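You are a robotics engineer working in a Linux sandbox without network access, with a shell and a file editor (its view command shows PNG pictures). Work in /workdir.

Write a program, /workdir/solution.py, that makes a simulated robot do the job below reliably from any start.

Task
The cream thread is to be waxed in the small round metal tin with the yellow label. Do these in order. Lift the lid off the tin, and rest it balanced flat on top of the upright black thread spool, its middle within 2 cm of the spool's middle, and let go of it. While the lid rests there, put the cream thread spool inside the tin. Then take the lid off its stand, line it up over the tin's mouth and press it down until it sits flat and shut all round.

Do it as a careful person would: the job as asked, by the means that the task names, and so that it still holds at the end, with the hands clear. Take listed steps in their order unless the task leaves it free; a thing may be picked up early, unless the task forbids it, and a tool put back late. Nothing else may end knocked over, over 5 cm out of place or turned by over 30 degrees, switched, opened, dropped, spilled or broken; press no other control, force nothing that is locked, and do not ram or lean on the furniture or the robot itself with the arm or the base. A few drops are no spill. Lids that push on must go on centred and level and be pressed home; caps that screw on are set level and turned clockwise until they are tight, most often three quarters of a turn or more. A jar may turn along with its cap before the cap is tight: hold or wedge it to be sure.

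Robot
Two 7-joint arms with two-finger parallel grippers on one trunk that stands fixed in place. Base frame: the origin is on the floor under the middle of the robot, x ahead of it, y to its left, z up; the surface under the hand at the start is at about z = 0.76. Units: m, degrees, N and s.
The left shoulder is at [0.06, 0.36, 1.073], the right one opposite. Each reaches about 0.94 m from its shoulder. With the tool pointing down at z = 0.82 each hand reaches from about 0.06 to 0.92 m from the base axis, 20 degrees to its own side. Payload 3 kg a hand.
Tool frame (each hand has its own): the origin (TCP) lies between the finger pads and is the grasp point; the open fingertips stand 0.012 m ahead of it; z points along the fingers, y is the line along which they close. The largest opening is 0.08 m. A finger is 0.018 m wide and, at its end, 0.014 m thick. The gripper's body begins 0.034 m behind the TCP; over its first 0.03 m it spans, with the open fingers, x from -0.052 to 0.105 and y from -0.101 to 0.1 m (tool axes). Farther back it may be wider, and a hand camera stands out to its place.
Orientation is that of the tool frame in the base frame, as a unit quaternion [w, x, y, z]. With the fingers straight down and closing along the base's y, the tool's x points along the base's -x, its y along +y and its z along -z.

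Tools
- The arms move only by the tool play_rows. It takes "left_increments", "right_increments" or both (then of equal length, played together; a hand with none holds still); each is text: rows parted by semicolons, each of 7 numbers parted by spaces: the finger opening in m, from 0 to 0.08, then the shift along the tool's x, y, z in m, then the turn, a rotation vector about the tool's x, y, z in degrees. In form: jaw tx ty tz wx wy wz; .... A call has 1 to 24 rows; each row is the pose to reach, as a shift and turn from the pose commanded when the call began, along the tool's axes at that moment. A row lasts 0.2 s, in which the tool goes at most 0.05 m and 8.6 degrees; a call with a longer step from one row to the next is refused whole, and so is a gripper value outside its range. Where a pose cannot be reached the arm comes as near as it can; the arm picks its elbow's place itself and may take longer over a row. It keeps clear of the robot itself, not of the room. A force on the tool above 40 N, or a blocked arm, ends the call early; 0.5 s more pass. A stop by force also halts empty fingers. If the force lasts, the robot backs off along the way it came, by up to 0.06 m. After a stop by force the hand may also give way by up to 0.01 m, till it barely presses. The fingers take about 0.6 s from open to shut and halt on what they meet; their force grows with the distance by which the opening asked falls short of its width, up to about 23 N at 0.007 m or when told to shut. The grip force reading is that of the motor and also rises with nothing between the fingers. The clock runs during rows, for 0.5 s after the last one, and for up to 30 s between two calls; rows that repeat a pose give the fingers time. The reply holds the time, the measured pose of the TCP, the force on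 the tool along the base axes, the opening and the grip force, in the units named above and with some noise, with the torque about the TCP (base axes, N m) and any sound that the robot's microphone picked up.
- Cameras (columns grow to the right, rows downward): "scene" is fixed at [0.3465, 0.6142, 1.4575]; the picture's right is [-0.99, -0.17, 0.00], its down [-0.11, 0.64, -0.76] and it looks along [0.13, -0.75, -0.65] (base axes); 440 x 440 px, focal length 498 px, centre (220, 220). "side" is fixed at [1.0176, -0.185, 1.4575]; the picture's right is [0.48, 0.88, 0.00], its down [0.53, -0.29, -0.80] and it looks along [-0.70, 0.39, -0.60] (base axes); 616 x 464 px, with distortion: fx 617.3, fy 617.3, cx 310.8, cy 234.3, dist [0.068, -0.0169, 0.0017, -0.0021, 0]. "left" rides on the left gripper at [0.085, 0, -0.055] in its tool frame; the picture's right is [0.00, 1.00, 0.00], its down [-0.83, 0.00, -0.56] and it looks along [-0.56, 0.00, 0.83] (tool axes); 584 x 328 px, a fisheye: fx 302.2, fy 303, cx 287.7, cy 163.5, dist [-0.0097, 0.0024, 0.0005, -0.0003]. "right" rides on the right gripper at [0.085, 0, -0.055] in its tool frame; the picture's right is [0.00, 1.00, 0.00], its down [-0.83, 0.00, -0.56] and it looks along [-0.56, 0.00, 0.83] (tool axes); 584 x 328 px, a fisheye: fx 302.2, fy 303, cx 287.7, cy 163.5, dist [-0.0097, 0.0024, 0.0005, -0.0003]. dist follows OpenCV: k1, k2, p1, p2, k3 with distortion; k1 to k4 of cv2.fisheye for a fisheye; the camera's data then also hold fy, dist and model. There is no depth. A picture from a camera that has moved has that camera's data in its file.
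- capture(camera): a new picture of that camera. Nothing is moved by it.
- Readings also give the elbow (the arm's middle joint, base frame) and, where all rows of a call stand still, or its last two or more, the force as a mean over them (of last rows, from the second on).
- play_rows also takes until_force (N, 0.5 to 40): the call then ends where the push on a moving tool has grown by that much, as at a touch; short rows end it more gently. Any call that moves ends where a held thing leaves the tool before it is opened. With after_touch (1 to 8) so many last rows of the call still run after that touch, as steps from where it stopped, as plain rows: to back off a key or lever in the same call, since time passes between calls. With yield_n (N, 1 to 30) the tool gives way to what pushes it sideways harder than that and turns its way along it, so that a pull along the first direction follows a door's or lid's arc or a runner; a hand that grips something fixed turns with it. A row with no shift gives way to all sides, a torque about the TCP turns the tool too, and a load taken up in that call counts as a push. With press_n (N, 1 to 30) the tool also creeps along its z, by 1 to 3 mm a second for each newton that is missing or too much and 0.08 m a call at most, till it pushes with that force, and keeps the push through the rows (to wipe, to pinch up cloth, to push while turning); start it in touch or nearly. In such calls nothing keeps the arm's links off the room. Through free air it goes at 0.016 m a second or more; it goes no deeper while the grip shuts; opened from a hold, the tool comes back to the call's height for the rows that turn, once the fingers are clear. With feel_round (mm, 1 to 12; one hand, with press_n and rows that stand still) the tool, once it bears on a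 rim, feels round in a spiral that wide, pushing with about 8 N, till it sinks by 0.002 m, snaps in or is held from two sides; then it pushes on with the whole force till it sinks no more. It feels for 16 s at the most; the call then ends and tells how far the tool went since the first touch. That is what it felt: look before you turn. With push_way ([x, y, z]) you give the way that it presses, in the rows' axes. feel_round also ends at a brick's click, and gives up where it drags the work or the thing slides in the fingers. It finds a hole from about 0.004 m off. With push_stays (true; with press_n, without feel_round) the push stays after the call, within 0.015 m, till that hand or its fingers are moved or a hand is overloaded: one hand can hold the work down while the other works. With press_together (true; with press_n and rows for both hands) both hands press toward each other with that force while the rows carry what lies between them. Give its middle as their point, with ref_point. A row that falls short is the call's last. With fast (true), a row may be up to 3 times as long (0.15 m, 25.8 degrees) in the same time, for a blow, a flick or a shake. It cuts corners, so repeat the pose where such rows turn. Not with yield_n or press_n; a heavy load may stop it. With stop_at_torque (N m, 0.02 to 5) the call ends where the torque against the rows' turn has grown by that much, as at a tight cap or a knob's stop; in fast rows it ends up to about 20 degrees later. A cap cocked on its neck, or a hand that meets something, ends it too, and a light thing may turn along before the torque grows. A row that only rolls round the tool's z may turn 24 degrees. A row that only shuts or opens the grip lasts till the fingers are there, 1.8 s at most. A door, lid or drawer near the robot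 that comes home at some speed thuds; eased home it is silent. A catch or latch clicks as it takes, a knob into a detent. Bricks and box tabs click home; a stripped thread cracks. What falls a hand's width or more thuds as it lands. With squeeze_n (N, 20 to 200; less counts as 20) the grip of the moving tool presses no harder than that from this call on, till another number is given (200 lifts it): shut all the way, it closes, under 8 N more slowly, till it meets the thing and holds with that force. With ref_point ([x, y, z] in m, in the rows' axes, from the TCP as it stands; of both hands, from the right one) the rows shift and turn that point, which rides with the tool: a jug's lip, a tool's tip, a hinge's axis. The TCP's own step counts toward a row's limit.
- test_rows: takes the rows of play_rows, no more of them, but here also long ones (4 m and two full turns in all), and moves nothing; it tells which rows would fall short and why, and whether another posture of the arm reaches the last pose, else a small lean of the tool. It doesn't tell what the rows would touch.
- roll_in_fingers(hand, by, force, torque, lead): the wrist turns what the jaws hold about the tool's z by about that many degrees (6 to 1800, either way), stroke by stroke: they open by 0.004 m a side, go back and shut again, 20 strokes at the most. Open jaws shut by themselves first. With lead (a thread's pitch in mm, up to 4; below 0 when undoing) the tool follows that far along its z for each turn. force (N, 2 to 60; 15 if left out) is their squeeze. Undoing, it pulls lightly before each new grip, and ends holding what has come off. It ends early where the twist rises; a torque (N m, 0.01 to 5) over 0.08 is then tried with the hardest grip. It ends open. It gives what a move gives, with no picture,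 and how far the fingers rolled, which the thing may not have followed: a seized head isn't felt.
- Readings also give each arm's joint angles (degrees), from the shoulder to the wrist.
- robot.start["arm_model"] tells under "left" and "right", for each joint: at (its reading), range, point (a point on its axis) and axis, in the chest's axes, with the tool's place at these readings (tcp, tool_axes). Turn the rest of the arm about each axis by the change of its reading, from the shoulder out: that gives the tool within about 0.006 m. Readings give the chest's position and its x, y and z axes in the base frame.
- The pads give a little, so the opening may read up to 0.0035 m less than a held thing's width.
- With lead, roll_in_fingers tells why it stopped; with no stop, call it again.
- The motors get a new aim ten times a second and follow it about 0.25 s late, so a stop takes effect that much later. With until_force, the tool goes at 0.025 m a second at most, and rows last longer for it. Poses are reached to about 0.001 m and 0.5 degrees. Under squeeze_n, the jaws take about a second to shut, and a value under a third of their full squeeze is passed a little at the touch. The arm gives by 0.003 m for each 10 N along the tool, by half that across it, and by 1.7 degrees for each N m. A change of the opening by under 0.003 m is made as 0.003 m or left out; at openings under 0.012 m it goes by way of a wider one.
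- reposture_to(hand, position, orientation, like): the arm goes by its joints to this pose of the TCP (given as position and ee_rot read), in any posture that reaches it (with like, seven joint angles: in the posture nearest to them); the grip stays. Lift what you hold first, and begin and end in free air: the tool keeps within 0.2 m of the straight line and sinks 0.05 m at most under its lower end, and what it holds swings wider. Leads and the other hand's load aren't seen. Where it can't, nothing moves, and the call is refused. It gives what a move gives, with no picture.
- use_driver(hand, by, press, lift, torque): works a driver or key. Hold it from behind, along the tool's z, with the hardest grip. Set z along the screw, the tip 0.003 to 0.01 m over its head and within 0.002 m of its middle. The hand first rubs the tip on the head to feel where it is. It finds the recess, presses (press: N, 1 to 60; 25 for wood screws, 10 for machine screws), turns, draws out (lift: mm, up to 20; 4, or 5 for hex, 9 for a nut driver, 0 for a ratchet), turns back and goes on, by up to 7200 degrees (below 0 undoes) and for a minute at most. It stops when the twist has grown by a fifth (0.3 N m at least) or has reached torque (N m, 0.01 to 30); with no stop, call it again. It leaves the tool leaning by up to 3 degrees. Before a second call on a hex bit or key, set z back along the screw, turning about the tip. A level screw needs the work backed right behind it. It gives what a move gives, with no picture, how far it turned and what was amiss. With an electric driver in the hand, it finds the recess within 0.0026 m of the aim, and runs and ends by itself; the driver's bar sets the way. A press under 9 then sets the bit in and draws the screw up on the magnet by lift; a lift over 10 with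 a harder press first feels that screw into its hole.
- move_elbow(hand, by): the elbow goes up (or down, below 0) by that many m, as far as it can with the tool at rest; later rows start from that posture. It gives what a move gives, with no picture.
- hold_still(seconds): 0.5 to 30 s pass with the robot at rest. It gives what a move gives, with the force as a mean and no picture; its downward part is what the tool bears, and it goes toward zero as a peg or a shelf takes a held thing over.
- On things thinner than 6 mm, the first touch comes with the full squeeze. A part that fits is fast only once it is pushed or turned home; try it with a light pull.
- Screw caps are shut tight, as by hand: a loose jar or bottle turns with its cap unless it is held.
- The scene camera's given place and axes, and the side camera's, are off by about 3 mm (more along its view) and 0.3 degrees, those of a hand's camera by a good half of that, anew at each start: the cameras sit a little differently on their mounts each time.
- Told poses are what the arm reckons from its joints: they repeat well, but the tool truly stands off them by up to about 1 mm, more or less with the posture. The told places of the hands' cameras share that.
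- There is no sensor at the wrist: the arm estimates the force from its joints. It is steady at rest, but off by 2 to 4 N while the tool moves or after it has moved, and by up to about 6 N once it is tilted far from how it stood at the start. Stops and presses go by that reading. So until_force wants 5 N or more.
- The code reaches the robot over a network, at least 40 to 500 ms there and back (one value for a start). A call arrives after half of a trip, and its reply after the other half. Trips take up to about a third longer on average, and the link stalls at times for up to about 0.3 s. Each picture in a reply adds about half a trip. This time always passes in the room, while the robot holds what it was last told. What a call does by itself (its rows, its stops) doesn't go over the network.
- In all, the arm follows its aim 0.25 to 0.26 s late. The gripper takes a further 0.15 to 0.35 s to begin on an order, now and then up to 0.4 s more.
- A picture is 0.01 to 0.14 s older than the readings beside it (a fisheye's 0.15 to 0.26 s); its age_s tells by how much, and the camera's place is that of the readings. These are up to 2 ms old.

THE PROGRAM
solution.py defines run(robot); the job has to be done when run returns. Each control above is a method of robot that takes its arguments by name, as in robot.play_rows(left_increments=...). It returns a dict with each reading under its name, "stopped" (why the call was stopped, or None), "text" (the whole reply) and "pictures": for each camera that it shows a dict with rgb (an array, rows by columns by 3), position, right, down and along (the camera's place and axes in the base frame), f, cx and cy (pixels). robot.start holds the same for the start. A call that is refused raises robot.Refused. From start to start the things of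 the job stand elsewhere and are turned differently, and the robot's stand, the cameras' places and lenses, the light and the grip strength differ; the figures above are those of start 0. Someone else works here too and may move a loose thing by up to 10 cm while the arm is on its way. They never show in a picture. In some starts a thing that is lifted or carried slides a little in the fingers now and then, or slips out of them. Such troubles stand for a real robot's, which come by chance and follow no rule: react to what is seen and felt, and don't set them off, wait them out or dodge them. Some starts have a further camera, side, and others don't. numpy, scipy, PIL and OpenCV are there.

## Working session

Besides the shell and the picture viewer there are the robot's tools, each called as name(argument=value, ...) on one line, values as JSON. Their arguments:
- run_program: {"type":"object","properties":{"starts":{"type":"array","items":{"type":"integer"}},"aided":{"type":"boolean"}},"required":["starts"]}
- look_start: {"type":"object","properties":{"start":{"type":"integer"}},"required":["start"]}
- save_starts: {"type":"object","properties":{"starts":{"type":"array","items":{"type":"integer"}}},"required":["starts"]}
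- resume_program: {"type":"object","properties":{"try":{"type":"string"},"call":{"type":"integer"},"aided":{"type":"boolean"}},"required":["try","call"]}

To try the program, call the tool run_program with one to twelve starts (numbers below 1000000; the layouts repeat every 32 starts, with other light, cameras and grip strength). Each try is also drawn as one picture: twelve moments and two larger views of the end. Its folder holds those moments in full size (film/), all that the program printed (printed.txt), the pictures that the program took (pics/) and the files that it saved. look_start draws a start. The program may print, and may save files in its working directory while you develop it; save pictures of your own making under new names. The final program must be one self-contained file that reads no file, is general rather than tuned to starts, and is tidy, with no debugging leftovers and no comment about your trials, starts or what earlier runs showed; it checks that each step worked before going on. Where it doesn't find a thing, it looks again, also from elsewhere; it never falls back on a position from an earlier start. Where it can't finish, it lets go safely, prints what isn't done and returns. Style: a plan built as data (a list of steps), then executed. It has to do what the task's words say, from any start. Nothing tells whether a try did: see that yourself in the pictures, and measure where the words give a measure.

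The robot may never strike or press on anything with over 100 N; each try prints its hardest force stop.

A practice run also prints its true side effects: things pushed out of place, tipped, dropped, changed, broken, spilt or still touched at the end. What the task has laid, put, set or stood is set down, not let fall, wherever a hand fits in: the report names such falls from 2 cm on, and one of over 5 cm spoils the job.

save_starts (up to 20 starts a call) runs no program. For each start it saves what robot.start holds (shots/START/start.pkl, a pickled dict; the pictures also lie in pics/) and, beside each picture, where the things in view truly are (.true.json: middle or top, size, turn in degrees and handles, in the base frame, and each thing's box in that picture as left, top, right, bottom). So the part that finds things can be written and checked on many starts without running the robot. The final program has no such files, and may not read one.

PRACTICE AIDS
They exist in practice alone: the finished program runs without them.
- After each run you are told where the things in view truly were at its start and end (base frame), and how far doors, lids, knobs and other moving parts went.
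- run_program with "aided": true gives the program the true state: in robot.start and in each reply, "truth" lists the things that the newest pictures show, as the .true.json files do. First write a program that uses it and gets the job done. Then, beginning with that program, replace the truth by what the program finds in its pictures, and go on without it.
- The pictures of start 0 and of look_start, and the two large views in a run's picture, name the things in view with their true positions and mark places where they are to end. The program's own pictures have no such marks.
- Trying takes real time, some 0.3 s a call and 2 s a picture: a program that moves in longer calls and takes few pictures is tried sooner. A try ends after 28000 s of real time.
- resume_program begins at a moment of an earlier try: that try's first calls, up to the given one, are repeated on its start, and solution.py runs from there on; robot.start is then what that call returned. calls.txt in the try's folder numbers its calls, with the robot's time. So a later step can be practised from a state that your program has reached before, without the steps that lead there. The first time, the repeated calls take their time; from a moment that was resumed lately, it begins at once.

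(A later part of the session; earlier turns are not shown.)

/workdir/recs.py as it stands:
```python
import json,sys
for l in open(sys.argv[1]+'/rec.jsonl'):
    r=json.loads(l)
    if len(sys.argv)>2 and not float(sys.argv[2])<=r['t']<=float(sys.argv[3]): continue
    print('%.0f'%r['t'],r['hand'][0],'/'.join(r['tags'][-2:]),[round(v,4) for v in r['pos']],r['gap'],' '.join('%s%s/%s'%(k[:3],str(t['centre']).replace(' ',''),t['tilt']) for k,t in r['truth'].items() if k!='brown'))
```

```bash
cd /workdir && cat src/a_head.py src/b_arm.py
```

```text
"""Wax the cream thread: lid onto the black spool, cream spool into the tin, lid pressed back on."""
import itertools
from collections import namedtuple

import cv2
import numpy as np
from scipy.optimize import least_squares
from scipy.spatial.transform import Rotation

# Sizes of the things, in m.
TABLE = 0.76
TIN_R, TIN_H = 0.036, 0.071
LID_R, LID_H, DOT_R = 0.0355, 0.0035, 0.0105
SPOOL_R, SPOOL_H = 0.014, 0.043
SHUT_H = 0.0754
CLUTTER_H = 0.042

# Sizes of the gripper, in m.
OPEN, TIP, FINGER_HALF = 0.08, 0.012, 0.009
HANDS = ('left', 'right')
CAMERA = np.array([0.085, 0.0, -0.055])
TRAVEL_Z = 0.95
PARKED = np.array([0.33, 0.5, 1.08])
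UP = np.array([0.0, 0.0, 1.0])

Cylinder = namedtuple('Cylinder', 'xy radius top')
Stop = namedtuple('Stop', 'xy tip_z jaw ignoring')
Stance = namedtuple('Stance', 'cost rot q')
POLE = Cylinder(np.zeros(2), 0.035, 2.0)


class Setback(Exception):
    """A step did not work as it should have; `back_to` names an earlier step that has to be done again."""

    def __init__(self, message, back_to=None):
        super().__init__(message)
        self.back_to = back_to


def at(xy, z):
    return np.array([xy[0], xy[1], z])


def heading(degrees):
    return np.array([np.cos(np.radians(degrees)), np.sin(np.radians(degrees)), 0.0])


def bearing(vector):
    return np.degrees(np.arctan2(vector[1], vector[0]))


def distance(a, b):
    return float(np.hypot(a[0] - b[0], a[1] - b[1]))


def orientation(azimuth, lean=0.0, camera_ahead=False):
    """Fingers leaning from straight down toward the azimuth; the camera trails unless it is put ahead."""
    turn = Rotation.from_euler('ZY', [azimuth, -lean], degrees=True).as_matrix()
    return turn @ np.diag([1.0, -1.0, -1.0] if camera_ahead else [-1.0, 1.0, -1.0])


def pinch_pose(xy, tip_z, rot):
    """The TCP's place that puts the lowest pads over xy and the fingers' lowest edge at tip_z."""
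    slope = rot[2, 0]
    pad = rot @ [-np.clip(slope / 0.17, -1, 1) * 0.0055, 0.0, 0.0085]
    return at(np.asarray(xy)[:2] - pad[:2], tip_z - TIP * rot[2, 2] + FINGER_HALF * abs(slope))


def look_pose(target, rot, height, angle):
    """The TCP's place at this height from which the camera sees the target `angle` degrees off the fingers."""
    ray = rot @ [-np.sin(np.radians(angle)), 0.0, np.cos(np.radians(angle))]
    offset = rot @ CAMERA
    return target - ray * (height + offset[2] - target[2]) / -ray[2] - offset


def tip_height(position, rot):
    return position[2] + TIP * rot[2, 2] - FINGER_HALF * abs(rot[2, 0])


# ---------------------------------------------------------------- arm geometry

def box_points(*spans):
    axes = [np.linspace(low, high, 2 + int((high - low) / 0.012)) for low, high in spans]
    return np.array(list(itertools.product(*axes)))


HAND_BODY = np.vstack([box_points((-0.032, 0.032), (-0.1, 0.1), (-0.1, -0.036)),
                       box_points((-0.052, -0.032), (-0.02, 0.02), (-0.075, -0.036)),
                       box_points((0.032, 0.105), (-0.016, 0.016), (-0.08, -0.04))])


def hand_points(position, rot, jaw):
    """Points that outline the gripper with its fingers and camera."""
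    fingers = [(x, side * (jaw / 2 + share * thick), z) for side in (-1, 1) for share in (0, 0.5, 1)
               for x in (-FINGER_HALF, FINGER_HALF)
               for z, thick in ((TIP, 0.014), (0.0, 0.016), (-0.012, 0.021), (-0.024, 0.026))]
    return position + np.vstack([HAND_BODY, fingers]) @ rot.T


def clearance(points, cylinders, radii=0.0):
    """The least distance from the points (or balls) to upright cylinders; below zero if they overlap."""
    least = 1.0
    for xy, radius, top in cylinders:
        beside = np.hypot(*(points[:, :2] - xy).T) - radius
        above = points[:, 2] - top
        gap = np.where((beside > 0) & (above > 0), np.hypot(beside, above), np.maximum(beside, above))
        least = min(least, float(np.min(gap - radii)))
    return least


class Arm:
    """Kinematics and rough shape of one arm, from the robot's own model."""

    EASY = np.radians([0, 0, 0, 115, 0, 60, -45])

    def __init__(self, start, name):
        model, chest = start['arm_model'][name], np.array(start['chest position'])
        self.zero, self.limits = np.radians(model['at']), np.radians(model['range'])
        self.points, self.tcp = np.array(model['point']) + chest, np.array(model['tcp']) + chest
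        self.axes = np.array(model['axis']) / np.linalg.norm(model['axis'], axis=1)[:, None]
        self.rot = Rotation.from_matrix(np.array(model['tool_axes']).T).as_matrix()
        self.base = self.points[0]

    def forward(self, q):
        rot, shift, points, axes = np.eye(3), np.zeros(3), [], []
        turns = Rotation.from_rotvec(self.axes * (q - self.zero)[:, None]).as_matrix()
        for point, axis, turn in zip(self.points, self.axes, turns):
            points.append(rot @ point + shift)
            axes.append(rot @ axis)
            shift, rot = shift + rot @ (point - turn @ point), rot @ turn
        return rot @ self.tcp + shift, rot @ self.rot, np.array(points), np.array(axes)

    def solve(self, position, rot, q):
        """Joint angles near q that give the pose, or None."""
        middle, half = self.limits.mean(1), np.diff(self.limits).ravel() / 2
        for k in range(40):
            tcp, now, points, axes = self.forward(q)
            error = np.r_[position - tcp, 0.3 * Rotation.from_matrix(rot @ now.T).as_rotvec()]
            if k > 8 and np.linalg.norm(error) < 3e-4:
                return q
            jacobian = np.vstack([np.cross(axes, tcp - points).T, 0.3 * axes.T])
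            inverse = jacobian.T @ np.linalg.inv(jacobian @ jacobian.T + 1e-4 * np.eye(6))
            ease = -0.3 * ((q - middle) / half) ** 5 * (k < 30)
            step = inverse @ error + (np.eye(7) - inverse @ jacobian) @ ease
            q = np.clip(q + step * min(1.0, 0.5 / (np.abs(step).max() + 1e-9)), *self.limits.T)
        return None

    def slack(self, q):
        """Degrees to the nearest joint limit; a nearly straight elbow counts as a limit."""
        return np.degrees(min(np.min(q - self.limits[:, 0]), np.min(self.limits[:, 1] - q), q[3] - 0.6))

    def strain(self, q):
        return 0.03 * np.degrees(np.abs(q - self.EASY)[[0, 1, 2, 4, 6]]).sum() + max(0.0, 25 - self.slack(q))

    def posture(self, position, rot):
        """The easiest posture that reaches the pose with the elbow up, or None."""
        wrist = position - 0.207 * rot[:, 2] - self.base
        if np.linalg.norm(wrist) > 0.81:
            return None
        seeds = [self.EASY + np.radians([-bearing(wrist), 0, 0, 0, swing, 0, roll])
                 for swing, roll in ((0, 0), (-60, -70), (60, 70), (-60, 70), (60, -70))]
        found = [self.solve(position, rot, seed) for seed in seeds]
        found = [q for q in found if q is not None and self.slack(q) > 5 and self.forward(q)[2][3, 2] > 1.05]
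        return min(found, key=self.strain, default=None)

    def balls(self, q):
        """Centres and radii of balls that cover the arm from the shoulder to the gripper's flange."""
        tcp, rot, points, axes = self.forward(q)
        shoulder, elbow, wrist, plate = points[1], points[3], points[4], points[4] + 0.08 * axes[5]
        links = [(shoulder, elbow, 0.09), (elbow, wrist, 0.075), ((elbow + wrist) / 2 + 0.06 * axes[5], plate, 0.055),
                 (tcp - 0.13 * rot[:, 2], tcp - 0.25 * rot[:, 2], 0.055)]
        centres = np.vstack([np.linspace(a, b, 6) for a, b, _ in links])
        return centres, np.repeat([radius for _, _, radius in links], 6)


def between(balls, others):
    gaps = np.linalg.norm(balls[0][:, None] - others[0][None], axis=2)
    return float(np.min(gaps - balls[1][:, None] - others[1][None]))
```

```bash
cd /workdir && cat src/c_hand.py src/d0_view.py dev/stub.py dev/logger.py
```

```text
# ---------------------------------------------------------------- moving

class Hand:
    """One arm with its gripper. It keeps the commanded pose, since rows are counted from there."""

    def __init__(self, robot, name, readings):
        self.robot, self.name, self.readings = robot, name, readings
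        self.arm = Arm(robot.start, name)
        self.side = 1 if name == 'left' else -1
        self.jaw, self.heard, self.parked = OPEN, '', False
        self.taken_at = None            # where the thing in the fingers came from
        self.way_out = np.zeros(3)      # the shift that frees the fingers from a tight place
        self.mount = None               # correction of the camera's place, once it is measured
        self.adopt_pose()

    def read(self, key):
        return np.array(self.readings[f'{self.name}_{key}'])

    @property
    def gap(self):
        return float(self.read('finger_gap'))

    @property
    def joints(self):
        return np.radians(self.read('joint angles'))

    def adopt_pose(self):
        self.position = self.read('position')
        self.rot = Rotation.from_quat(np.roll(self.read('ee_rot'), -1)).as_matrix()

    def note(self, reply):
        self.readings.update(reply)
        self.parked = False
        self.heard += ' '.join(line for line in reply['text'].splitlines() if 'heard' in line)
        return reply['stopped']

    def move(self, position=None, rot=None, jaw=None, pace=0.04, dwell=0, **options):
        """Goes straight to a pose, at most `pace` a row. Returns why it stopped early, or None."""
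        position = self.position if position is None else np.asarray(position, float)
        rot = self.rot if rot is None else rot
        self.jaw = self.jaw if jaw is None else jaw
        while True:
            shift = self.rot.T @ (position - self.position)
            turn = Rotation.from_matrix(self.rot.T @ rot).as_rotvec(degrees=True)
            count = int(np.ceil(max(1, np.linalg.norm(shift) / pace - 1e-6, np.linalg.norm(turn) / 8)))
            shares = np.minimum(np.arange(1, count + dwell + 1) / count, 1)[:24]
            rows = '; '.join(' '.join(f'{v:.5f}' for v in (self.jaw, *(s * shift), *(s * turn))) for s in shares)
            stopped = self.note(self.robot.play_rows(**{f'{self.name}_increments': rows}, **options))
            if stopped:
                self.adopt_pose()
                return stopped
            self.position = self.position + self.rot @ (shares[-1] * shift)
            self.rot = self.rot @ Rotation.from_rotvec(shares[-1] * turn, degrees=True).as_matrix()
            if shares[-1] == 1:
                return None

    def go(self, position=None, rot=None, **options):
        """A move that has to arrive."""
        stopped = self.move(position, rot, **options)
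        if stopped:
            raise Setback(f'the {self.name} hand was stopped: {stopped}')
        if np.linalg.norm(self.read('position') - self.position) > 0.006:
            self.adopt_pose()
            raise Setback(f'the {self.name} hand fell short of its place')

    def rise(self, height, **options):
        if self.position[2] < height - 0.002:
            self.go(at(self.position, height), **options)

    def land(self, position, sideways=0.0015):
        """Comes down on a place from just above, and anew while the arm settles too far off it."""
        for _ in range(6):
            self.go(position + 0.004 * UP)
            self.go(position)
            miss = self.read('position') - position
            if abs(miss[2]) < 0.00035 and np.hypot(*miss[:2]) < sideways:
                return

    def touch(self, depth):
        """Feels down by at most `depth`. Returns the height of the fingertips at the touch, or None."""
        stopped = self.move(self.position - depth * UP, pace=0.002, until_force=5)
        return tip_height(self.read('position'), self.rot) if stopped else None

    def set_jaw(self, jaw, **options):
        self.move(jaw=jaw, dwell=3, **options)
        return self.gap

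    def swing(self, position, rot, q):
        """Goes by the joints to a pose in free air."""
        quaternion = np.roll(Rotation.from_matrix(rot).as_quat(), 1)
        try:
            stopped = self.note(self.robot.reposture_to(hand=self.name, position=position.tolist(),
                                                        orientation=quaternion.tolist(), like=np.degrees(q).tolist()))
        except self.robot.Refused as refusal:
            raise Setback(f'the {self.name} arm cannot swing there: {refusal}')
        self.adopt_pose()
        if stopped or np.linalg.norm(self.position - position) > 0.01:
            raise Setback(f'the {self.name} arm did not get there: {stopped}')

    def park(self):
        if not self.parked:
            self.rise(TRAVEL_Z)
            position, rot = PARKED * [1, self.side, 1], orientation(0)
            self.swing(position, rot, self.arm.posture(position, rot))
            self.parked = True

    def travel(self, position, rot, q):
        """Goes to a pose in free air with a posture like q, by way of the parking place if it must."""
        self.rise(TRAVEL_Z)
        near = self.arm.solve(position, rot, q)
        q = q if near is None else near
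        try:
            self.swing(position, rot, q)
        except Setback:
            self.park()
            self.swing(position, rot, q)
        self.go(position, rot)

    def let_go(self):
        """Puts back what the fingers carry, opens them and draws them out."""
        if self.taken_at is not None and self.gap > 0.015:
            if distance(self.position, self.taken_at) > 0.01:
                self.move(at(self.position, max(self.position[2], self.taken_at[2] + 0.09)))
                self.move(at(self.taken_at, self.position[2]))
            self.touch(max(0.0, self.position[2] - self.taken_at[2]))
        self.taken_at = None
        if self.jaw == 0:
            self.set_jaw(min(OPEN, self.gap + 0.012) if self.gap > 0.015 else 0.03)
        if self.way_out.any():
            self.move(self.position + self.way_out, pace=0.02)
            self.way_out = np.zeros(3)

    def picture(self):
        return self.robot.capture(camera=self.name)['pictures'][self.name]


# ---------------------------------------------------------------- seeing

class View:
    """A picture from a hand camera, with the geometry to read it in the base frame."""

    def __init__(self, picture, mount=None):
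        self.rgb = np.asarray(picture['rgb'], np.float32)
        self.lens = np.array([[picture['f'], 0, picture['cx']], [0, picture['fy'], picture['cy']], [0, 0, 1]])
        self.dist = np.array(picture['dist'], float)
        self.told = np.array(picture['position']), np.array([picture[key] for key in ('right', 'down', 'along')]).T
        self.remount(np.zeros(6) if mount is None else mount)

    def remount(self, mount):
        """Corrects the told place of the camera by a shift and a turn, both in its own axes."""
        position, axes = self.told
        self.position, self.axes = position + axes @ mount[:3], axes @ Rotation.from_rotvec(mount[3:]).as_matrix()

    def project(self, points):
        local = (points - self.position) @ self.axes
        off_axis = np.hypot(local[..., 0], local[..., 1]) + 1e-9
        angle = np.arctan2(off_axis, local[..., 2])
        bent = angle * np.polyval([*self.dist[::-1], 1], angle ** 2)
        return local[..., :2] * (bent / off_axis)[..., None] * np.diag(self.lens)[:2] + self.lens[:2, 2]

    def rays(self, pixels):
        flat = cv2.fisheye.undistortPoints(np.asarray(pixels, float).reshape(-1, 1, 2), self.lens, self.dist)[:, 0]
        rays = np.c_[flat, np.ones(len(flat))] @ self.axes.T
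        return rays / np.linalg.norm(rays, axis=1)[:, None]

    def on_level(self, pixels, z):
        """Where the rays through these pixels meet the level z."""
        rays = self.rays(pixels)
        return self.position + rays * ((z - self.position[2]) / np.minimum(rays[:, 2], -1e-3))[:, None]

    def colours(self, points):
        """The colours seen toward an array of points; nan outside the picture."""
        pixels = self.project(points).astype(np.float32)
        flat = pixels.reshape(len(pixels), -1, 2)
        seen = cv2.remap(self.rgb, flat, None, cv2.INTER_LINEAR, borderValue=(np.nan,) * 3)
        return seen.reshape(points.shape)

SWEEPS=[[(0.32,0.18,1.0,0),(0.52,0.18,1.0,0),(0.70,0.18,1.0,0)]]
_V=View
class View(_V):
    def __init__(s,pic,hand): _V.__init__(s,pic); s.truth=pic['truth']; s.hand=hand
def fit_mount(views,spot): return np.zeros(6)
def find_things(view,table):
    out={}
    for k,t in view.truth.items():
        p=at(t['centre'],t['centre'][2]+t['size'][2]/2); u,v=view.project(p)
        if 20<u<564 and 10<v<310: out[k]=p
    for k in out:
        if k=='tin': out[k][2]=table+TIN_H
        elif k!='lid' and abs(out[k][2]-0.803)<0.003: out[k][2]=table+SPOOL_H
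    return out

import json,sys as _sys
LOG=open('log.txt','w'); REC=open('rec.jsonl','w'); IDS={}
def print(*a): LOG.write(' '.join(str(v) for v in a)+'\n'); LOG.flush()
np.set_printoptions(precision=4,suppress=True,linewidth=200)
def _ident(truth):
    out={}; sp=[t for t in truth if t['name']=='thread spool']
    if not IDS:
        IDS.update(zip(('black','cream'),sp))
    for t in truth:
        if t['name']=='lid': out['lid']=t
        if t['name']=='small wax polish tin': out['tin']=t
    rest=[]
    for t in sp:
        k=[k for k in IDS if k not in out and np.linalg.norm(np.array(IDS[k]['centre'])-t['centre'])<0.006]
        if k: out[k[0]]=IDS[k[0]]=t
        else: rest.append(t)
    for t in rest:
        if 'brown' not in IDS and t['yaw']==-90: out['brown']=IDS['brown']=t; continue
        k=[k for k in ('cream','black') if k not in out]
        if k:
            k=min(k,key=lambda k:abs((IDS[k]['yaw']-t['yaw']+180)%360-180)*0.002+np.linalg.norm(np.array(IDS[k]['centre'])-t['centre'])); out[k]=IDS[k]=t
    return out
def _picture(self):
    if not IDS and self.robot.start.get('truth'): _ident(self.robot.start['truth'])
    r=self.robot.capture(camera=self.name); p=r['pictures'][self.name]
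    p['truth']=_ident(r['truth']) if r.get('truth') else {}
    f=_sys._getframe(1); tags=[]
    while f and f.f_code.co_name!='run': tags.append(f.f_code.co_name); f=f.f_back
    REC.write(json.dumps(dict(hand=self.name,cam=[float(v) for v in p['position']],tags=tags,t=self.readings['clock'],gap=self.gap,jaw=self.jaw,pos=self.read('position').tolist(),rot=self.rot.tolist(),mount=None if self.mount is None else list(self.mount),carry=self.taken_at is not None,
        truth={k:{a:t.get(a) for a in ('centre','tilt','yaw','box','foot_top_z')} for k,t in p['truth'].items()}))+'\n'); REC.flush()
    return p
Hand.picture=_picture
def _wrap(cls,name,show):
    f=getattr(cls,name)
    def g(self,*a,**k):
        r=f(self,*a,**k); print('   ',name,show(self,a,r)); return r
    setattr(cls,name,g)
def _azl(R): return (round(bearing(-R[:,0])),round(np.degrees(np.arccos(min(1,-R[2,2])))))
_wrap(Job,'reach',lambda s,a,r:(r[0].name,[(_azl(x.rot),round(x.cost)) for x in r[1]],'t=%.0f'%r[0].readings['clock']))
_wrap(Job,'hold_plan',lambda s,a,r:(r[0].name,round(bearing(r[2]))))
_wrap(Hand,'touch',lambda s,a,r:r and round(r,4))
_wrap(Hand,'set_jaw',lambda s,a,r:(a,r,s.heard))
_wrap(Job,'lid_offset',lambda s,a,r:r)
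```

```bash
cd /workdir && cat src/e_job.py
```

```text
# ---------------------------------------------------------------- the job

class Job:
    """What is known of the things, and the steps that work on them."""

    def __init__(self, robot):
        readings = dict(robot.start)
        self.hands = [Hand(robot, name, readings) for name in HANDS]
        self.places = {}        # the middle of each thing's top, by name
        self.table = TABLE
        self.gauge = None       # the hand and orientation that felt the shut lid, and the height felt
        self.lid_fast = True
        self.loaded = False

    # ------------------------------------------------------------ looking

    def observe(self, hand):
        """Takes a picture with the hand's camera and notes the things in it. Returns their names."""
        seen = find_things(View(hand.picture(), hand), self.table)
        self.places.update(seen)
        return set(seen)

    def search(self, *names):
        """Sweeps the bench with the hand cameras until the named things have been seen."""
        for stations in SWEEPS:
            for hand in self.hands:
                for x, y, z, azimuth in stations:
                    if all(name in self.places for name in names):
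                        return
                    position, rot = np.array([x, hand.side * y, z]), orientation(hand.side * azimuth, -12)
                    q = hand.arm.posture(position, rot)
                    if q is not None:
                        self.take_turn(hand).travel(position, rot, q)
                        self.observe(hand)
        missing = [name for name in names if name not in self.places]
        if missing:
            raise Setback(f'not found: {", ".join(missing)}')

    def sight(self, hand, name, within=0.02):
        """Where the thing is now, from one picture; it is a setback if it is not about where it was."""
        before = self.places.pop(name)
        if name not in self.observe(hand):
            raise Setback(f'the {name} is no longer where it was')
        if np.linalg.norm(self.places[name] - before) > within:
            raise Setback(f'the {name} has moved')
        return self.places[name]

    def lid_is_on(self, name):
        lid, stand = self.places['lid'], self.places[name]
        return distance(lid, stand) < (TIN_R if name == 'tin' else SPOOL_R) and abs(lid[2] - stand[2] - 0.004) < 0.012

    # ------------------------------------------------------------ choosing how to reach

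    def obstacles(self, ignoring=()):
        radii = {'tin': TIN_R, 'lid': LID_R}
        return [Cylinder(place[:2], radii.get(name, SPOOL_R), place[2])
                for name, place in self.places.items() if name not in ignoring]

    def carry_height(self, rot):
        """The TCP's height at which the whole hand passes over the tin."""
        return self.table + SHUT_H + 0.014 - hand_points(np.zeros(3), rot, OPEN)[:, 2].min()

    def stance(self, hand, lean, stop, before):
        """The best orientation for a grip at this stop; it follows on from the stance before, if there is one."""
        options, obstacles = [], self.obstacles(stop.ignoring)
        for azimuth in range(-165, 181, 15):
            rot = orientation(azimuth, lean)
            position = pinch_pose(stop.xy, stop.tip_z, rot)
            points = hand_points(position, rot, stop.jaw)
            room = min(clearance(points, obstacles), points[:len(HAND_BODY), 2].min() - self.table)
            turn = 0 if before is None else np.degrees(Rotation.from_matrix(before.rot.T @ rot).magnitude())
            if room > 0.003 and turn < 100:
                options.append((1500 * max(0.0, 0.015 - room) + 0.08 * abs(azimuth) + 0.03 * turn, position, rot))
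        for cost, position, rot in sorted(options, key=lambda option: option[0]):
            q = hand.arm.posture(position, rot) if before is None else hand.arm.solve(position, rot, before.q)
            if q is None or hand.arm.slack(q) < 8:
                continue
            over = look_pose(at(stop.xy, stop.tip_z), rot, stop.tip_z + 0.08, 22)
            if all(hand.arm.solve(place, rot, q) is not None for place in (over, at(position, TRAVEL_Z))):
                return Stance(cost + hand.arm.strain(q), rot, q)
        return None

    def reach(self, *stops):
        """The hand and its stance at each stop, with one lean for all so that a carried thing stays level."""
        options = []
        for lean, hand in itertools.product((0, 14, 25, 34), self.hands):
            if any(cost < lean for cost, _, _ in options):
                break
            stances = []
            for stop in stops:
                stances.append(self.stance(hand, lean, stop, stances[-1] if stances else None))
                if stances[-1] is None:
                    break
            else:
                cost = np.mean([stance.cost for stance in stances]) + lean + 4 * (hand.mount is None)
                options.append((cost, hand, stances))
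        if not options:
            raise Setback('neither hand can reach there')
        return min(options, key=lambda option: option[0])[1:]

    def take_turn(self, hand):
        """Parks the other hand, so that this one has the bench to itself."""
        for other in self.hands:
            if other is not hand:
                other.park()
        return hand

    def approach(self, hand, stance, name, jaw):
        """Comes over a thing, looking from high up and again from close by. Returns its place."""
        hand.jaw = jaw
        self.take_turn(hand).travel(at(self.places[name], TRAVEL_Z), stance.rot, stance.q)
        place = self.sight(hand, name, 0.03)
        hand.go(look_pose(place, stance.rot, max(self.carry_height(stance.rot), place[2] + 0.06), 38))
        return self.sight(hand, name)

    # ------------------------------------------------------------ the lid

    def lid_stop(self, name):
        """Where the fingertips are when they hold the lid on the tin or on the black spool."""
        depth = {'tin': SHUT_H - 0.0038, 'black': SPOOL_H + LID_H - 0.007}[name]
        return Stop(self.places[name][:2], self.table + depth, OPEN, ('lid', name))

    def gauge_tin(self):
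        """Feels the height of the shut lid: the measure for all grips, and for the lid when it is back."""
        self.search('lid', 'tin', 'black', 'cream')
        hand, stances = self.reach(self.lid_stop('tin'), self.lid_stop('black'))
        self.approach(hand, stances[0], 'lid', 0.0)
        height = self.feel_lid(hand, 0.012)
        self.table = height - SHUT_H
        self.gauge = hand, stances[0], height
        self.calibrate(hand, height)

    def feel_lid(self, hand, margin):
        expected = self.table + SHUT_H
        hand.go(pinch_pose(self.places['lid'], expected + margin + 0.003, hand.rot))
        height = hand.touch(2 * margin + 0.003)
        hand.go(hand.position + 0.02 * UP)
        if height is None:
            del self.places['lid']
            raise Setback('the fingers did not meet the lid')
        return height

    def calibrate(self, hand, height):
        """Measures how the camera sits on the hand, from several views of the lid's yellow spot."""
        rot, spot, views = hand.rot, at(self.places['lid'], height), []
        hand.set_jaw(OPEN)
        for roll, above, angle in ((0, 0.03, 50), (-40, 0.06, 40), (-40, 0.11, 22), (40, 0.11, 22), (40, 0.04, 46)):
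            turned = rot @ Rotation.from_euler('z', roll, degrees=True).as_matrix()
            position = look_pose(spot, turned, self.carry_height(turned) + above - 0.02, angle)
            q = hand.arm.solve(position, turned, hand.joints)
            if q is not None and hand.arm.slack(q) > 3:
                hand.go(position, turned)
                views.append(View(hand.picture(), hand))
        hand.go(at(spot, hand.position[2]), rot)
        hand.mount = fit_mount(views, spot)

    def hold_plan(self):
        """Which hand holds the tin from which side, while the other pinches the lid from the opposite side."""
        tin, options = self.places['tin'], []
        obstacles = self.obstacles(('tin', 'lid'))
        for (holder, puller), azimuth in itertools.product((self.hands, self.hands[::-1]), range(-135, 136, 15)):
            toward = heading(azimuth)
            hold_rot, pull_rot = orientation(azimuth, 63, camera_ahead=True), orientation(azimuth + 180, 42)
            hold = at(tin - 0.008 * toward, self.table + 0.061)
            pull = pinch_pose(tin, self.table + TIN_H, pull_rot)
            room = min(clearance(hand_points(*pose, OPEN), obstacles) for pose in
                       ((hold, hold_rot), (hold - 0.025 * toward, hold_rot), (hold - 0.05 * toward, hold_rot),
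                        (pull, pull_rot)))
            postures = [holder.arm.posture(hold, hold_rot), puller.arm.posture(pull, pull_rot)] if room > 0.003 else []
            if not postures or any(q is None for q in postures):
                continue
            balls = [hand.arm.balls(q) for hand, q in zip((holder, puller), postures)]
            space = min(between(*balls), *(clearance(centres, [POLE], radii) for centres, radii in balls))
            if space > 0.02:
                cost = (holder.arm.strain(postures[0]) + puller.arm.strain(postures[1]) + 200 * max(0.0, 0.08 - space)
                        + 1500 * max(0.0, 0.012 - room) + 30 * max(0.0, 0.2 - toward[0]))
                options.append((cost, holder, puller, toward, Stance(0, hold_rot, postures[0]),
                                Stance(0, pull_rot, postures[1])))
        if not options:
            raise Setback('there is no room to hold the tin')
        return min(options, key=lambda option: option[0])[1:]

    def loosen_lid(self):
        """One hand holds the tin down while the other pulls the lid out of its seat and leaves it lying on it."""
        self.search('lid', 'tin')
        holder, puller, toward, holding, pulling = self.hold_plan()
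        tin = self.places['lid']
        hold = at(tin - 0.008 * toward, self.table + 0.061)
        holder.jaw = puller.jaw = OPEN
        self.take_turn(holder).travel(at(hold - 0.05 * toward, TRAVEL_Z + 0.01), holding.rot, holding.q)
        self.sight(holder, 'lid')
        holder.go(hold - 0.05 * toward + 0.05 * UP)
        self.sight(holder, 'lid', 0.012)
        holder.go(hold - 0.045 * toward, until_force=10)
        self.sight(holder, 'lid', 0.012)
        holder.way_out = -0.05 * toward
        holder.go(hold, pace=0.005, until_force=10)
        if not 0.068 < holder.set_jaw(0.0, squeeze_n=200) < 0.075:
            raise Setback('the tin is not in the grip')

        over = pinch_pose(tin, self.table + SHUT_H + 0.008, pulling.rot)
        puller.travel(at(over + 0.09 * toward, TRAVEL_Z + 0.01), pulling.rot, pulling.q)
        puller.way_out = 0.07 * toward + 0.07 * UP
        puller.go(over + 0.015 * (toward + UP), jaw=0.045)
        puller.go(over)
        top = puller.touch(0.014)
        if top is None:
            raise Setback('the fingers did not meet the lid')
        puller.go(puller.position + 0.005 * UP)
        puller.set_jaw(OPEN)
        puller.land(pinch_pose(tin, top - 0.0038, pulling.rot))
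        puller.heard = ''
        puller.set_jaw(0.0, squeeze_n=200)
        puller.move(puller.position + 0.007 * UP, pace=0.0015, dwell=2)
        popped = 'pop' in puller.heard
        if puller.gap > 0.06:
            puller.move(puller.position - 0.003 * UP)
        puller.set_jaw(OPEN)
        puller.go(puller.position + 0.012 * UP)
        for hand in (puller, holder):
            hand.let_go()
            hand.park()
        if not popped:
            raise Setback('the lid did not come loose')
        self.lid_fast = False

    def take_lid(self, target):
        """Grips the lid where it lies and lifts it. Returns the hand and its stance for the target."""
        self.search('lid', 'tin', 'black')
        stand = next((name for name in ('tin', 'black') if self.lid_is_on(name)), None)
        if stand:
            stop = self.lid_stop(stand)._replace(xy=self.places['lid'][:2])
        else:
            stop = Stop(self.places['lid'][:2], max(self.table, self.places['lid'][2] - 0.007), OPEN, ('lid',))
        hand, (taking, laying) = self.reach(stop, self.lid_stop(target))
        lid = self.approach(hand, taking, 'lid', OPEN)
        hand.go(pinch_pose(lid, hand.position[2] - TIP, hand.rot))
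        hand.way_out = 0.05 * UP
        hand.go(pinch_pose(lid, stop.tip_z + 0.012, hand.rot))
        tip_z = stop.tip_z
        if not stand and stop.tip_z < self.table + 0.005:
            tip_z = (hand.touch(0.018) or tip_z) + 0.0003
        hand.land(pinch_pose(lid, tip_z, hand.rot))
        gap = hand.set_jaw(0.0, squeeze_n=20)
        if gap > 0.0703 and stand == 'tin':
            hand.set_jaw(OPEN)
            hand.land(pinch_pose(lid, tip_z + 0.001, hand.rot))
            gap = hand.set_jaw(0.0)
        if not 0.066 < gap < 0.0706:
            raise Setback('the lid is not in the grip')
        hand.taken_at, hand.way_out = hand.position, np.zeros(3)
        del self.places['lid']
        self.carry(hand, at(hand.position, self.carry_height(hand.rot)))
        return hand, laying

    def carry(self, hand, position, rot=None, **options):
        width = hand.gap
        stopped = hand.move(position, rot, **options)
        if hand.gap < width - 0.003:
            raise Setback('what the fingers carried has slipped out')
        if stopped:
            raise Setback(f'the carry was stopped: {stopped}')

    def lid_offset(self, hand):
        """From the TCP to the middle of the lid's top, as seen in the fingers."""
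        if 'lid' not in self.places or np.linalg.norm(self.places['lid'] - hand.read('position')) > 0.025:
            raise Setback('the lid does not show in the fingers')
        return self.places.pop('lid') - hand.read('position')

    def rest_lid(self):
        """Lays the lid flat on the black spool."""
        hand, laying = self.take_lid('black')
        self.carry(hand, look_pose(self.places['black'], laying.rot, self.carry_height(laying.rot), 24), laying.rot)
        spool = self.sight(hand, 'black', 0.03)
        rest = spool + LID_H * UP - self.lid_offset(hand)
        self.carry(hand, at(rest, hand.position[2]))
        self.carry(hand, rest + 0.008 * UP)
        if hand.touch(0.014) is None or hand.gap < 0.066:
            raise Setback('the lid did not come down on the black spool')
        hand.taken_at, hand.way_out = None, 0.03 * UP
        hand.go(hand.position + 0.001 * UP)
        hand.let_go()
        self.places['lid'] = spool + LID_H * UP
        hand.go(look_pose(self.places['lid'], hand.rot, self.carry_height(hand.rot) + 0.02, 38))
        self.sight(hand, 'lid', 0.009)

    def load_tin(self):
        """Stands the cream spool in the open tin."""
        self.search('cream', 'tin', 'lid', 'black')
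        tin_top = self.table + TIN_H
        taking = Stop(self.places['cream'][:2], self.places['cream'][2] - 0.01, 0.052, ('cream',))
        hand, (taking, lowering) = self.reach(taking, Stop(self.places['tin'][:2], tin_top - 0.02, 0.03, ('tin',)))
        spool = self.approach(hand, taking, 'cream', 0.052)
        hand.go(pinch_pose(spool, hand.position[2] - TIP, hand.rot))
        hand.way_out = 0.05 * UP
        hand.go(pinch_pose(spool, spool[2] + 0.008, hand.rot))
        hand.go(pinch_pose(spool, spool[2] - 0.01, hand.rot), pace=0.005, until_force=8)
        if not 0.022 < hand.set_jaw(0.0, squeeze_n=20) < 0.03:
            raise Setback('the cream spool is not in the grip')
        hand.taken_at, hand.way_out = hand.position, np.zeros(3)
        height = hand.position[2] + TIN_H + 0.015
        del self.places['cream']
        self.carry(hand, at(hand.position, height))
        self.carry(hand, look_pose(self.places['tin'], lowering.rot, height, 27), lowering.rot)
        tin = self.sight(hand, 'tin', 0.03)
        self.places.pop('cream', None)
        inside = pinch_pose(tin, tin_top - 0.0195, hand.rot)
        self.carry(hand, at(inside, height))
        self.carry(hand, inside + 0.02 * UP, pace=0.02)
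        hand.move(inside, pace=0.004, until_force=6)
        if tip_height(hand.position, hand.rot) > tin_top - 0.012:
            raise Setback('the cream spool does not go into the tin')
        hand.taken_at = None
        hand.set_jaw(hand.gap + 0.005)
        hand.go(at(inside, height), pace=0.02)
        self.loaded = True
        if hand.set_jaw(0.0) > 0.005:
            raise Setback('the cream spool has stayed in the fingers')

    def lay_lid(self):
        """Lays the lid on the tin's mouth, centred and without pressing it."""
        hand, laying = self.take_lid('tin')
        height = self.carry_height(laying.rot) + 0.02
        self.carry(hand, look_pose(self.places['tin'], laying.rot, height, 28), laying.rot)
        tin = self.sight(hand, 'tin', 0.03)
        rest = at(tin, self.table + SHUT_H + 0.002) - self.lid_offset(hand)
        rest[2] = max(rest[2], pinch_pose(tin, self.table + TIN_H + 0.001, hand.rot)[2])
        self.carry(hand, at(rest, height))
        hand.land(rest, sideways=0.0007)
        if hand.gap < 0.066:
            raise Setback('what the fingers carried has slipped out')
        hand.taken_at, hand.way_out = None, 0.02 * UP
        hand.let_go()
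        self.places['lid'] = at(tin, self.table + SHUT_H)
        hand.go(look_pose(self.places['lid'], hand.rot, height, 38))
        if distance(self.sight(hand, 'lid'), tin) > 0.0022:
            raise Setback('the lid lies off centre')

    def press_lid(self):
        """Drives the lid home with one firm push in its middle, and feels that it sits as low as it did."""
        self.search('lid', 'tin')
        hand, stance, shut = self.gauge
        lid = self.approach(hand, stance, 'lid', 0.0)
        hand.go(pinch_pose(lid, shut + 0.012, hand.rot), dwell=2)
        hand.heard = ''
        hand.move(pinch_pose(lid, shut - 0.006, hand.rot), pace=0.009, dwell=3)
        hand.go(at(hand.position, hand.position[2] + 0.018))
        self.lid_fast = 'snap' in hand.heard
        if not self.lid_fast:
            raise Setback('the lid did not snap shut', back_to='lay the lid on the tin')
        if self.feel_lid(hand, 0.004) > shut + 0.0006:
            raise Setback('the lid has caught without going home', back_to='lay the lid on the tin')

    def clear_hands(self):
        for hand in sorted(self.hands, key=lambda hand: -hand.position[2]):
            hand.let_go()
            hand.park()


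Step = namedtuple('Step', 'name action')

PLAN = [
    Step('find and gauge the tin', Job.gauge_tin),
    Step('pull the lid loose', Job.loosen_lid),
    Step('rest the lid on the black spool', Job.rest_lid),
    Step('put the cream spool in the tin', Job.load_tin),
    Step('lay the lid on the tin', Job.lay_lid),
    Step('press the lid shut', Job.press_lid),
    Step('take the hands away', Job.clear_hands),
]
TRIES = 4


def run(robot):
    job = Job(robot)
    names = [step.name for step in PLAN]
    setbacks, index = dict.fromkeys(names, 0), 0
    while index < len(PLAN):
        step = PLAN[index]
        try:
            step.action(job)
            print(f'done: {step.name}')
            index += 1
        except Setback as setback:
            print(f'{step.name}: {setback}')
            for hand in sorted(job.hands, key=lambda hand: -hand.position[2]):
                hand.let_go()
            setbacks[step.name] += 1
            if setbacks[step.name] >= TRIES:
                print('not done: ' + '; '.join(names[index:]))
                job.clear_hands()
                return
            index = names.index(setback.back_to or step.name)
```

```bash
cd /workdir && ls runs | tail -12; ls runs/024_start15; cat runs/024_start15/log.txt; python recs.py runs/024_start15; cat runs/024_start15/printed.txt
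```

```text
020_start3
021_start3
022_start19
022_start3
023_start19
023_start3
024_start0
024_start10
024_start15
024_start18
024_start5
024_start8
calls.txt
film
film.png
log.txt
pics
printed.txt
rec.jsonl
solution.py
    reach ('left', [((0, 14), 6), ((0, 14), 4)], 't=11')
    touch 0.8341
    set_jaw ((0.08,), 0.0796, '')
done: find and gauge the tin
    hold_plan ('right', 75)
    set_jaw ((0.0,), 0.0716, '')
    touch 0.8348
    set_jaw ((0.08,), 0.0796, '')
    set_jaw ((0.0,), 0.0689, '')
    set_jaw ((0.08,), 0.0799, 'heard: pop')
    set_jaw ((0.08,), 0.0799, '')
done: pull the lid loose
    reach ('left', [((0, 14), 6), ((0, 14), 4)], 't=88')
    set_jaw ((0.0,), 0.0689, 'heard: pop')
    lid_offset [-0.0028  0.0009 -0.0076]
    touch 0.8006
    set_jaw ((0.08,), 0.0799, 'heard: pop')
done: rest the lid on the black spool
    reach ('left', [((0, 14), 5), ((0, 14), 6)], 't=114')
    set_jaw ((0.0,), 0.027, 'heard: pop')
    set_jaw ((0.032,), 0.031, 'heard: pop')
    set_jaw ((0.0,), 0.0, 'heard: pop')
done: put the cream spool in the tin
    reach ('left', [((0, 14), 3), ((0, 14), 6)], 't=142')
    set_jaw ((0.0,), 0.0691, 'heard: pop')
lay the lid on the tin: the tin has moved
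    touch None
    set_jaw ((0.03,), 0.0301, 'heard: popheard: thud')
    reach ('right', [((0, 0), 3), ((0, 0), 4)], 't=175')
lay the lid on the tin: the lid has moved
lay the lid on the tin: neither hand can reach there
lay the lid on the tin: neither hand can reach there
not done: lay the lid on the tin; press the lid shut; take the hands away
5 l search/gauge_tin [0.3199, 0.1794, 1.0003] 0.0799 tin[0.659,-0.178,0.795]/0 lid[0.659,-0.178,0.833]/0 bla[0.805,0.276,0.781]/0 cre[0.778,-0.007,0.781]/0
8 l search/gauge_tin [0.5198, 0.18, 0.9999] 0.0799 tin[0.659,-0.178,0.795]/0 lid[0.659,-0.178,0.833]/0 bla[0.805,0.276,0.781]/0 cre[0.778,-0.007,0.781]/0
11 l search/gauge_tin [0.7, 0.1794, 1.0001] 0.0799 tin[0.659,-0.178,0.795]/0 lid[0.659,-0.178,0.833]/0 bla[0.805,0.276,0.781]/0 cre[0.778,-0.007,0.781]/0
16 l approach/gauge_tin [0.6588, -0.1788, 0.9507] 0.0 tin[0.659,-0.178,0.795]/0 lid[0.659,-0.178,0.833]/0 bla[0.805,0.276,0.781]/0 cre[0.778,-0.007,0.781]/0
17 l approach/gauge_tin [0.6356, -0.1785, 0.8963] 0.0 tin[0.659,-0.178,0.795]/0 lid[0.659,-0.178,0.833]/0 bla[0.805,0.276,0.781]/0 cre[0.778,-0.007,0.781]/0
26 l calibrate/gauge_tin [0.6095, -0.1779, 0.8725] 0.0796 tin[0.659,-0.178,0.795]/0 lid[0.659,-0.178,0.833]/0 bla[0.805,0.276,0.781]/0 cre[0.778,-0.007,0.781]/0
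28 l calibrate/gauge_tin [0.6151, -0.1981, 0.9092] 0.0796 tin[0.659,-0.178,0.795]/0 lid[0.659,-0.178,0.833]/0 bla[0.805,0.276,0.781]/0 cre[0.778,-0.007,0.781]/0
29 l calibrate/gauge_tin [0.6373, -0.1699, 0.9604] 0.0796 tin[0.659,-0.178,0.795]/0 lid[0.659,-0.178,0.833]/0 bla[0.805,0.276,0.781]/0 cre[0.778,-0.007,0.781]/0
32 l calibrate/gauge_tin [0.6369, -0.1849, 0.9596] 0.0796 tin[0.659,-0.178,0.795]/0 lid[0.659,-0.178,0.833]/0 bla[0.805,0.276,0.781]/0 cre[0.778,-0.007,0.781]/0
34 l calibrate/gauge_tin [0.6153, -0.1526, 0.8896] 0.0796 tin[0.659,-0.178,0.795]/0 lid[0.659,-0.178,0.833]/0 bla[0.805,0.276,0.781]/0 cre[0.778,-0.007,0.781]/0
45 r sight/loosen_lid [0.6451, -0.234, 0.9598] 0.0799 tin[0.659,-0.178,0.795]/0 lid[0.659,-0.178,0.833]/0 bla[0.805,0.276,0.781]/0 cre[0.778,-0.007,0.781]/0
46 r sight/loosen_lid [0.6453, -0.234, 0.8696] 0.0799 tin[0.659,-0.178,0.795]/0 lid[0.659,-0.178,0.833]/0 bla[0.805,0.276,0.781]/0 cre[0.778,-0.007,0.781]/0
49 r sight/loosen_lid [0.6462, -0.2301, 0.8199] 0.0799 tin[0.659,-0.178,0.795]/0 lid[0.659,-0.178,0.833]/0 bla[0.805,0.276,0.781]/0 cre[0.778,-0.007,0.781]/0
94 l take_lid/rest_lid [0.6591, -0.1781, 0.9501] 0.0799 tin[0.66,-0.179,0.795]/0 lid[0.66,-0.179,0.835]/0 bla[0.805,0.276,0.781]/0 cre[0.778,-0.007,0.781]/0
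95 l take_lid/rest_lid [0.6371, -0.1792, 0.8973] 0.0799 tin[0.66,-0.179,0.795]/0 lid[0.66,-0.179,0.835]/0 bla[0.805,0.276,0.781]/0 cre[0.778,-0.007,0.781]/0
106 l sight/rest_lid [0.8298, 0.2751, 0.8616] 0.0689 tin[0.66,-0.179,0.795]/0 lid[0.827,0.276,0.852]/0 bla[0.805,0.276,0.781]/0 cre[0.778,-0.007,0.781]/0
114 l sight/rest_lid [0.7601, 0.2762, 0.8812] 0.0799 tin[0.66,-0.179,0.795]/0 lid[0.806,0.275,0.805]/0 bla[0.805,0.276,0.781]/0 cre[0.778,-0.007,0.781]/0
121 l approach/load_tin [0.778, -0.0068, 0.9501] 0.052 tin[0.66,-0.179,0.795]/0 lid[0.806,0.275,0.805]/0 bla[0.805,0.276,0.781]/0 cre[0.778,-0.007,0.781]/0
122 l approach/load_tin [0.7544, -0.0071, 0.8625] 0.052 tin[0.66,-0.179,0.795]/0 lid[0.806,0.275,0.805]/0 bla[0.805,0.276,0.781]/0 cre[0.778,-0.007,0.781]/0
132 l sight/load_tin [0.6739, -0.1789, 0.8924] 0.027 tin[0.66,-0.179,0.795]/0 lid[0.806,0.275,0.805]/0 bla[0.805,0.276,0.781]/0 cre[0.671,-0.18,0.869]/0
146 l take_lid/lay_lid [0.8061, 0.2746, 0.9503] 0.0799 tin[0.764,-0.182,0.795]/90 lid[0.806,0.275,0.805]/0 bla[0.805,0.276,0.781]/0 cre[0.76,-0.181,0.777]/90
148 l take_lid/lay_lid [0.7841, 0.275, 0.8661] 0.0799 tin[0.764,-0.182,0.795]/90 lid[0.806,0.275,0.805]/0 bla[0.805,0.276,0.781]/0 cre[0.76,-0.181,0.777]/90
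158 l sight/lay_lid [0.6809, -0.179, 0.8799] 0.0688 tin[0.764,-0.182,0.795]/90 lid[0.676,-0.18,0.868]/5 bla[0.805,0.276,0.781]/0 cre[0.76,-0.181,0.777]/90
183 r take_lid/lay_lid [0.6761, -0.181, 0.9497] 0.0799 tin[0.764,-0.182,0.795]/90 lid[0.777,0.166,0.762]/0 bla[0.805,0.276,0.781]/0 cre[0.76,-0.181,0.777]/90
```

```bash
cd /workdir && cat runs/024_start15/calls.txt | awk 'NR>95 && NR<150' | cut -c1-200; ls runs/024_start15/film runs/024_start15/pics | head -50
```

```text
96 131.8 s capture
97 132.8 s play_rows
98 134.0 s play_rows
99 135.7 s play_rows
100 137.3 s play_rows
101 138.8 s play_rows
102 141.7 s play_rows
103 143.4 s play_rows
104 145.4 s reposture_to
105 146.2 s play_rows
106 146.4 s capture
107 147.9 s play_rows
108 148.0 s capture
109 148.9 s play_rows
110 150.0 s play_rows
111 150.9 s play_rows
112 151.7 s play_rows
113 154.0 s play_rows
114 155.0 s play_rows
115 158.1 s play_rows
116 158.3 s capture
117 159.2 s play_rows
118 162.5 s play_rows
119 168.0 s play_rows
120 172.8 s play_rows
121 174.8 s play_rows
122 176.3 s play_rows
123 179.4 s reposture_to
124 182.4 s reposture_to
125 183.3 s play_rows
126 183.4 s capture
127 187.4 s reposture_to
runs/024_start15/film:
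00_0s.png
01_14s.png
02_34s.png
03_46s.png
04_63s.png
05_75s.png
06_94s.png
07_106s.png
08_129s.png
09_143s.png
10_173s.png
11_187s.png

runs/024_start15/pics:
000_left.json
000_left.png
000_right.json
000_right.png
000_scene.json
000_scene.png
000_side.json
000_side.png
004_left.json
004_left.png
008_left.json
008_left.png
011_left.json
011_left.png
015_left.json
015_left.png
017_left.json
017_left.png
024_left.json
024_left.png
027_left.json
027_left.png
029_left.json
029_left.png
031_left.json
031_left.png
034_left.json
034_left.png
041_right.json
041_right.png
044_right.json
044_right.png
046_right.json
046_right.png
080_left.json
```

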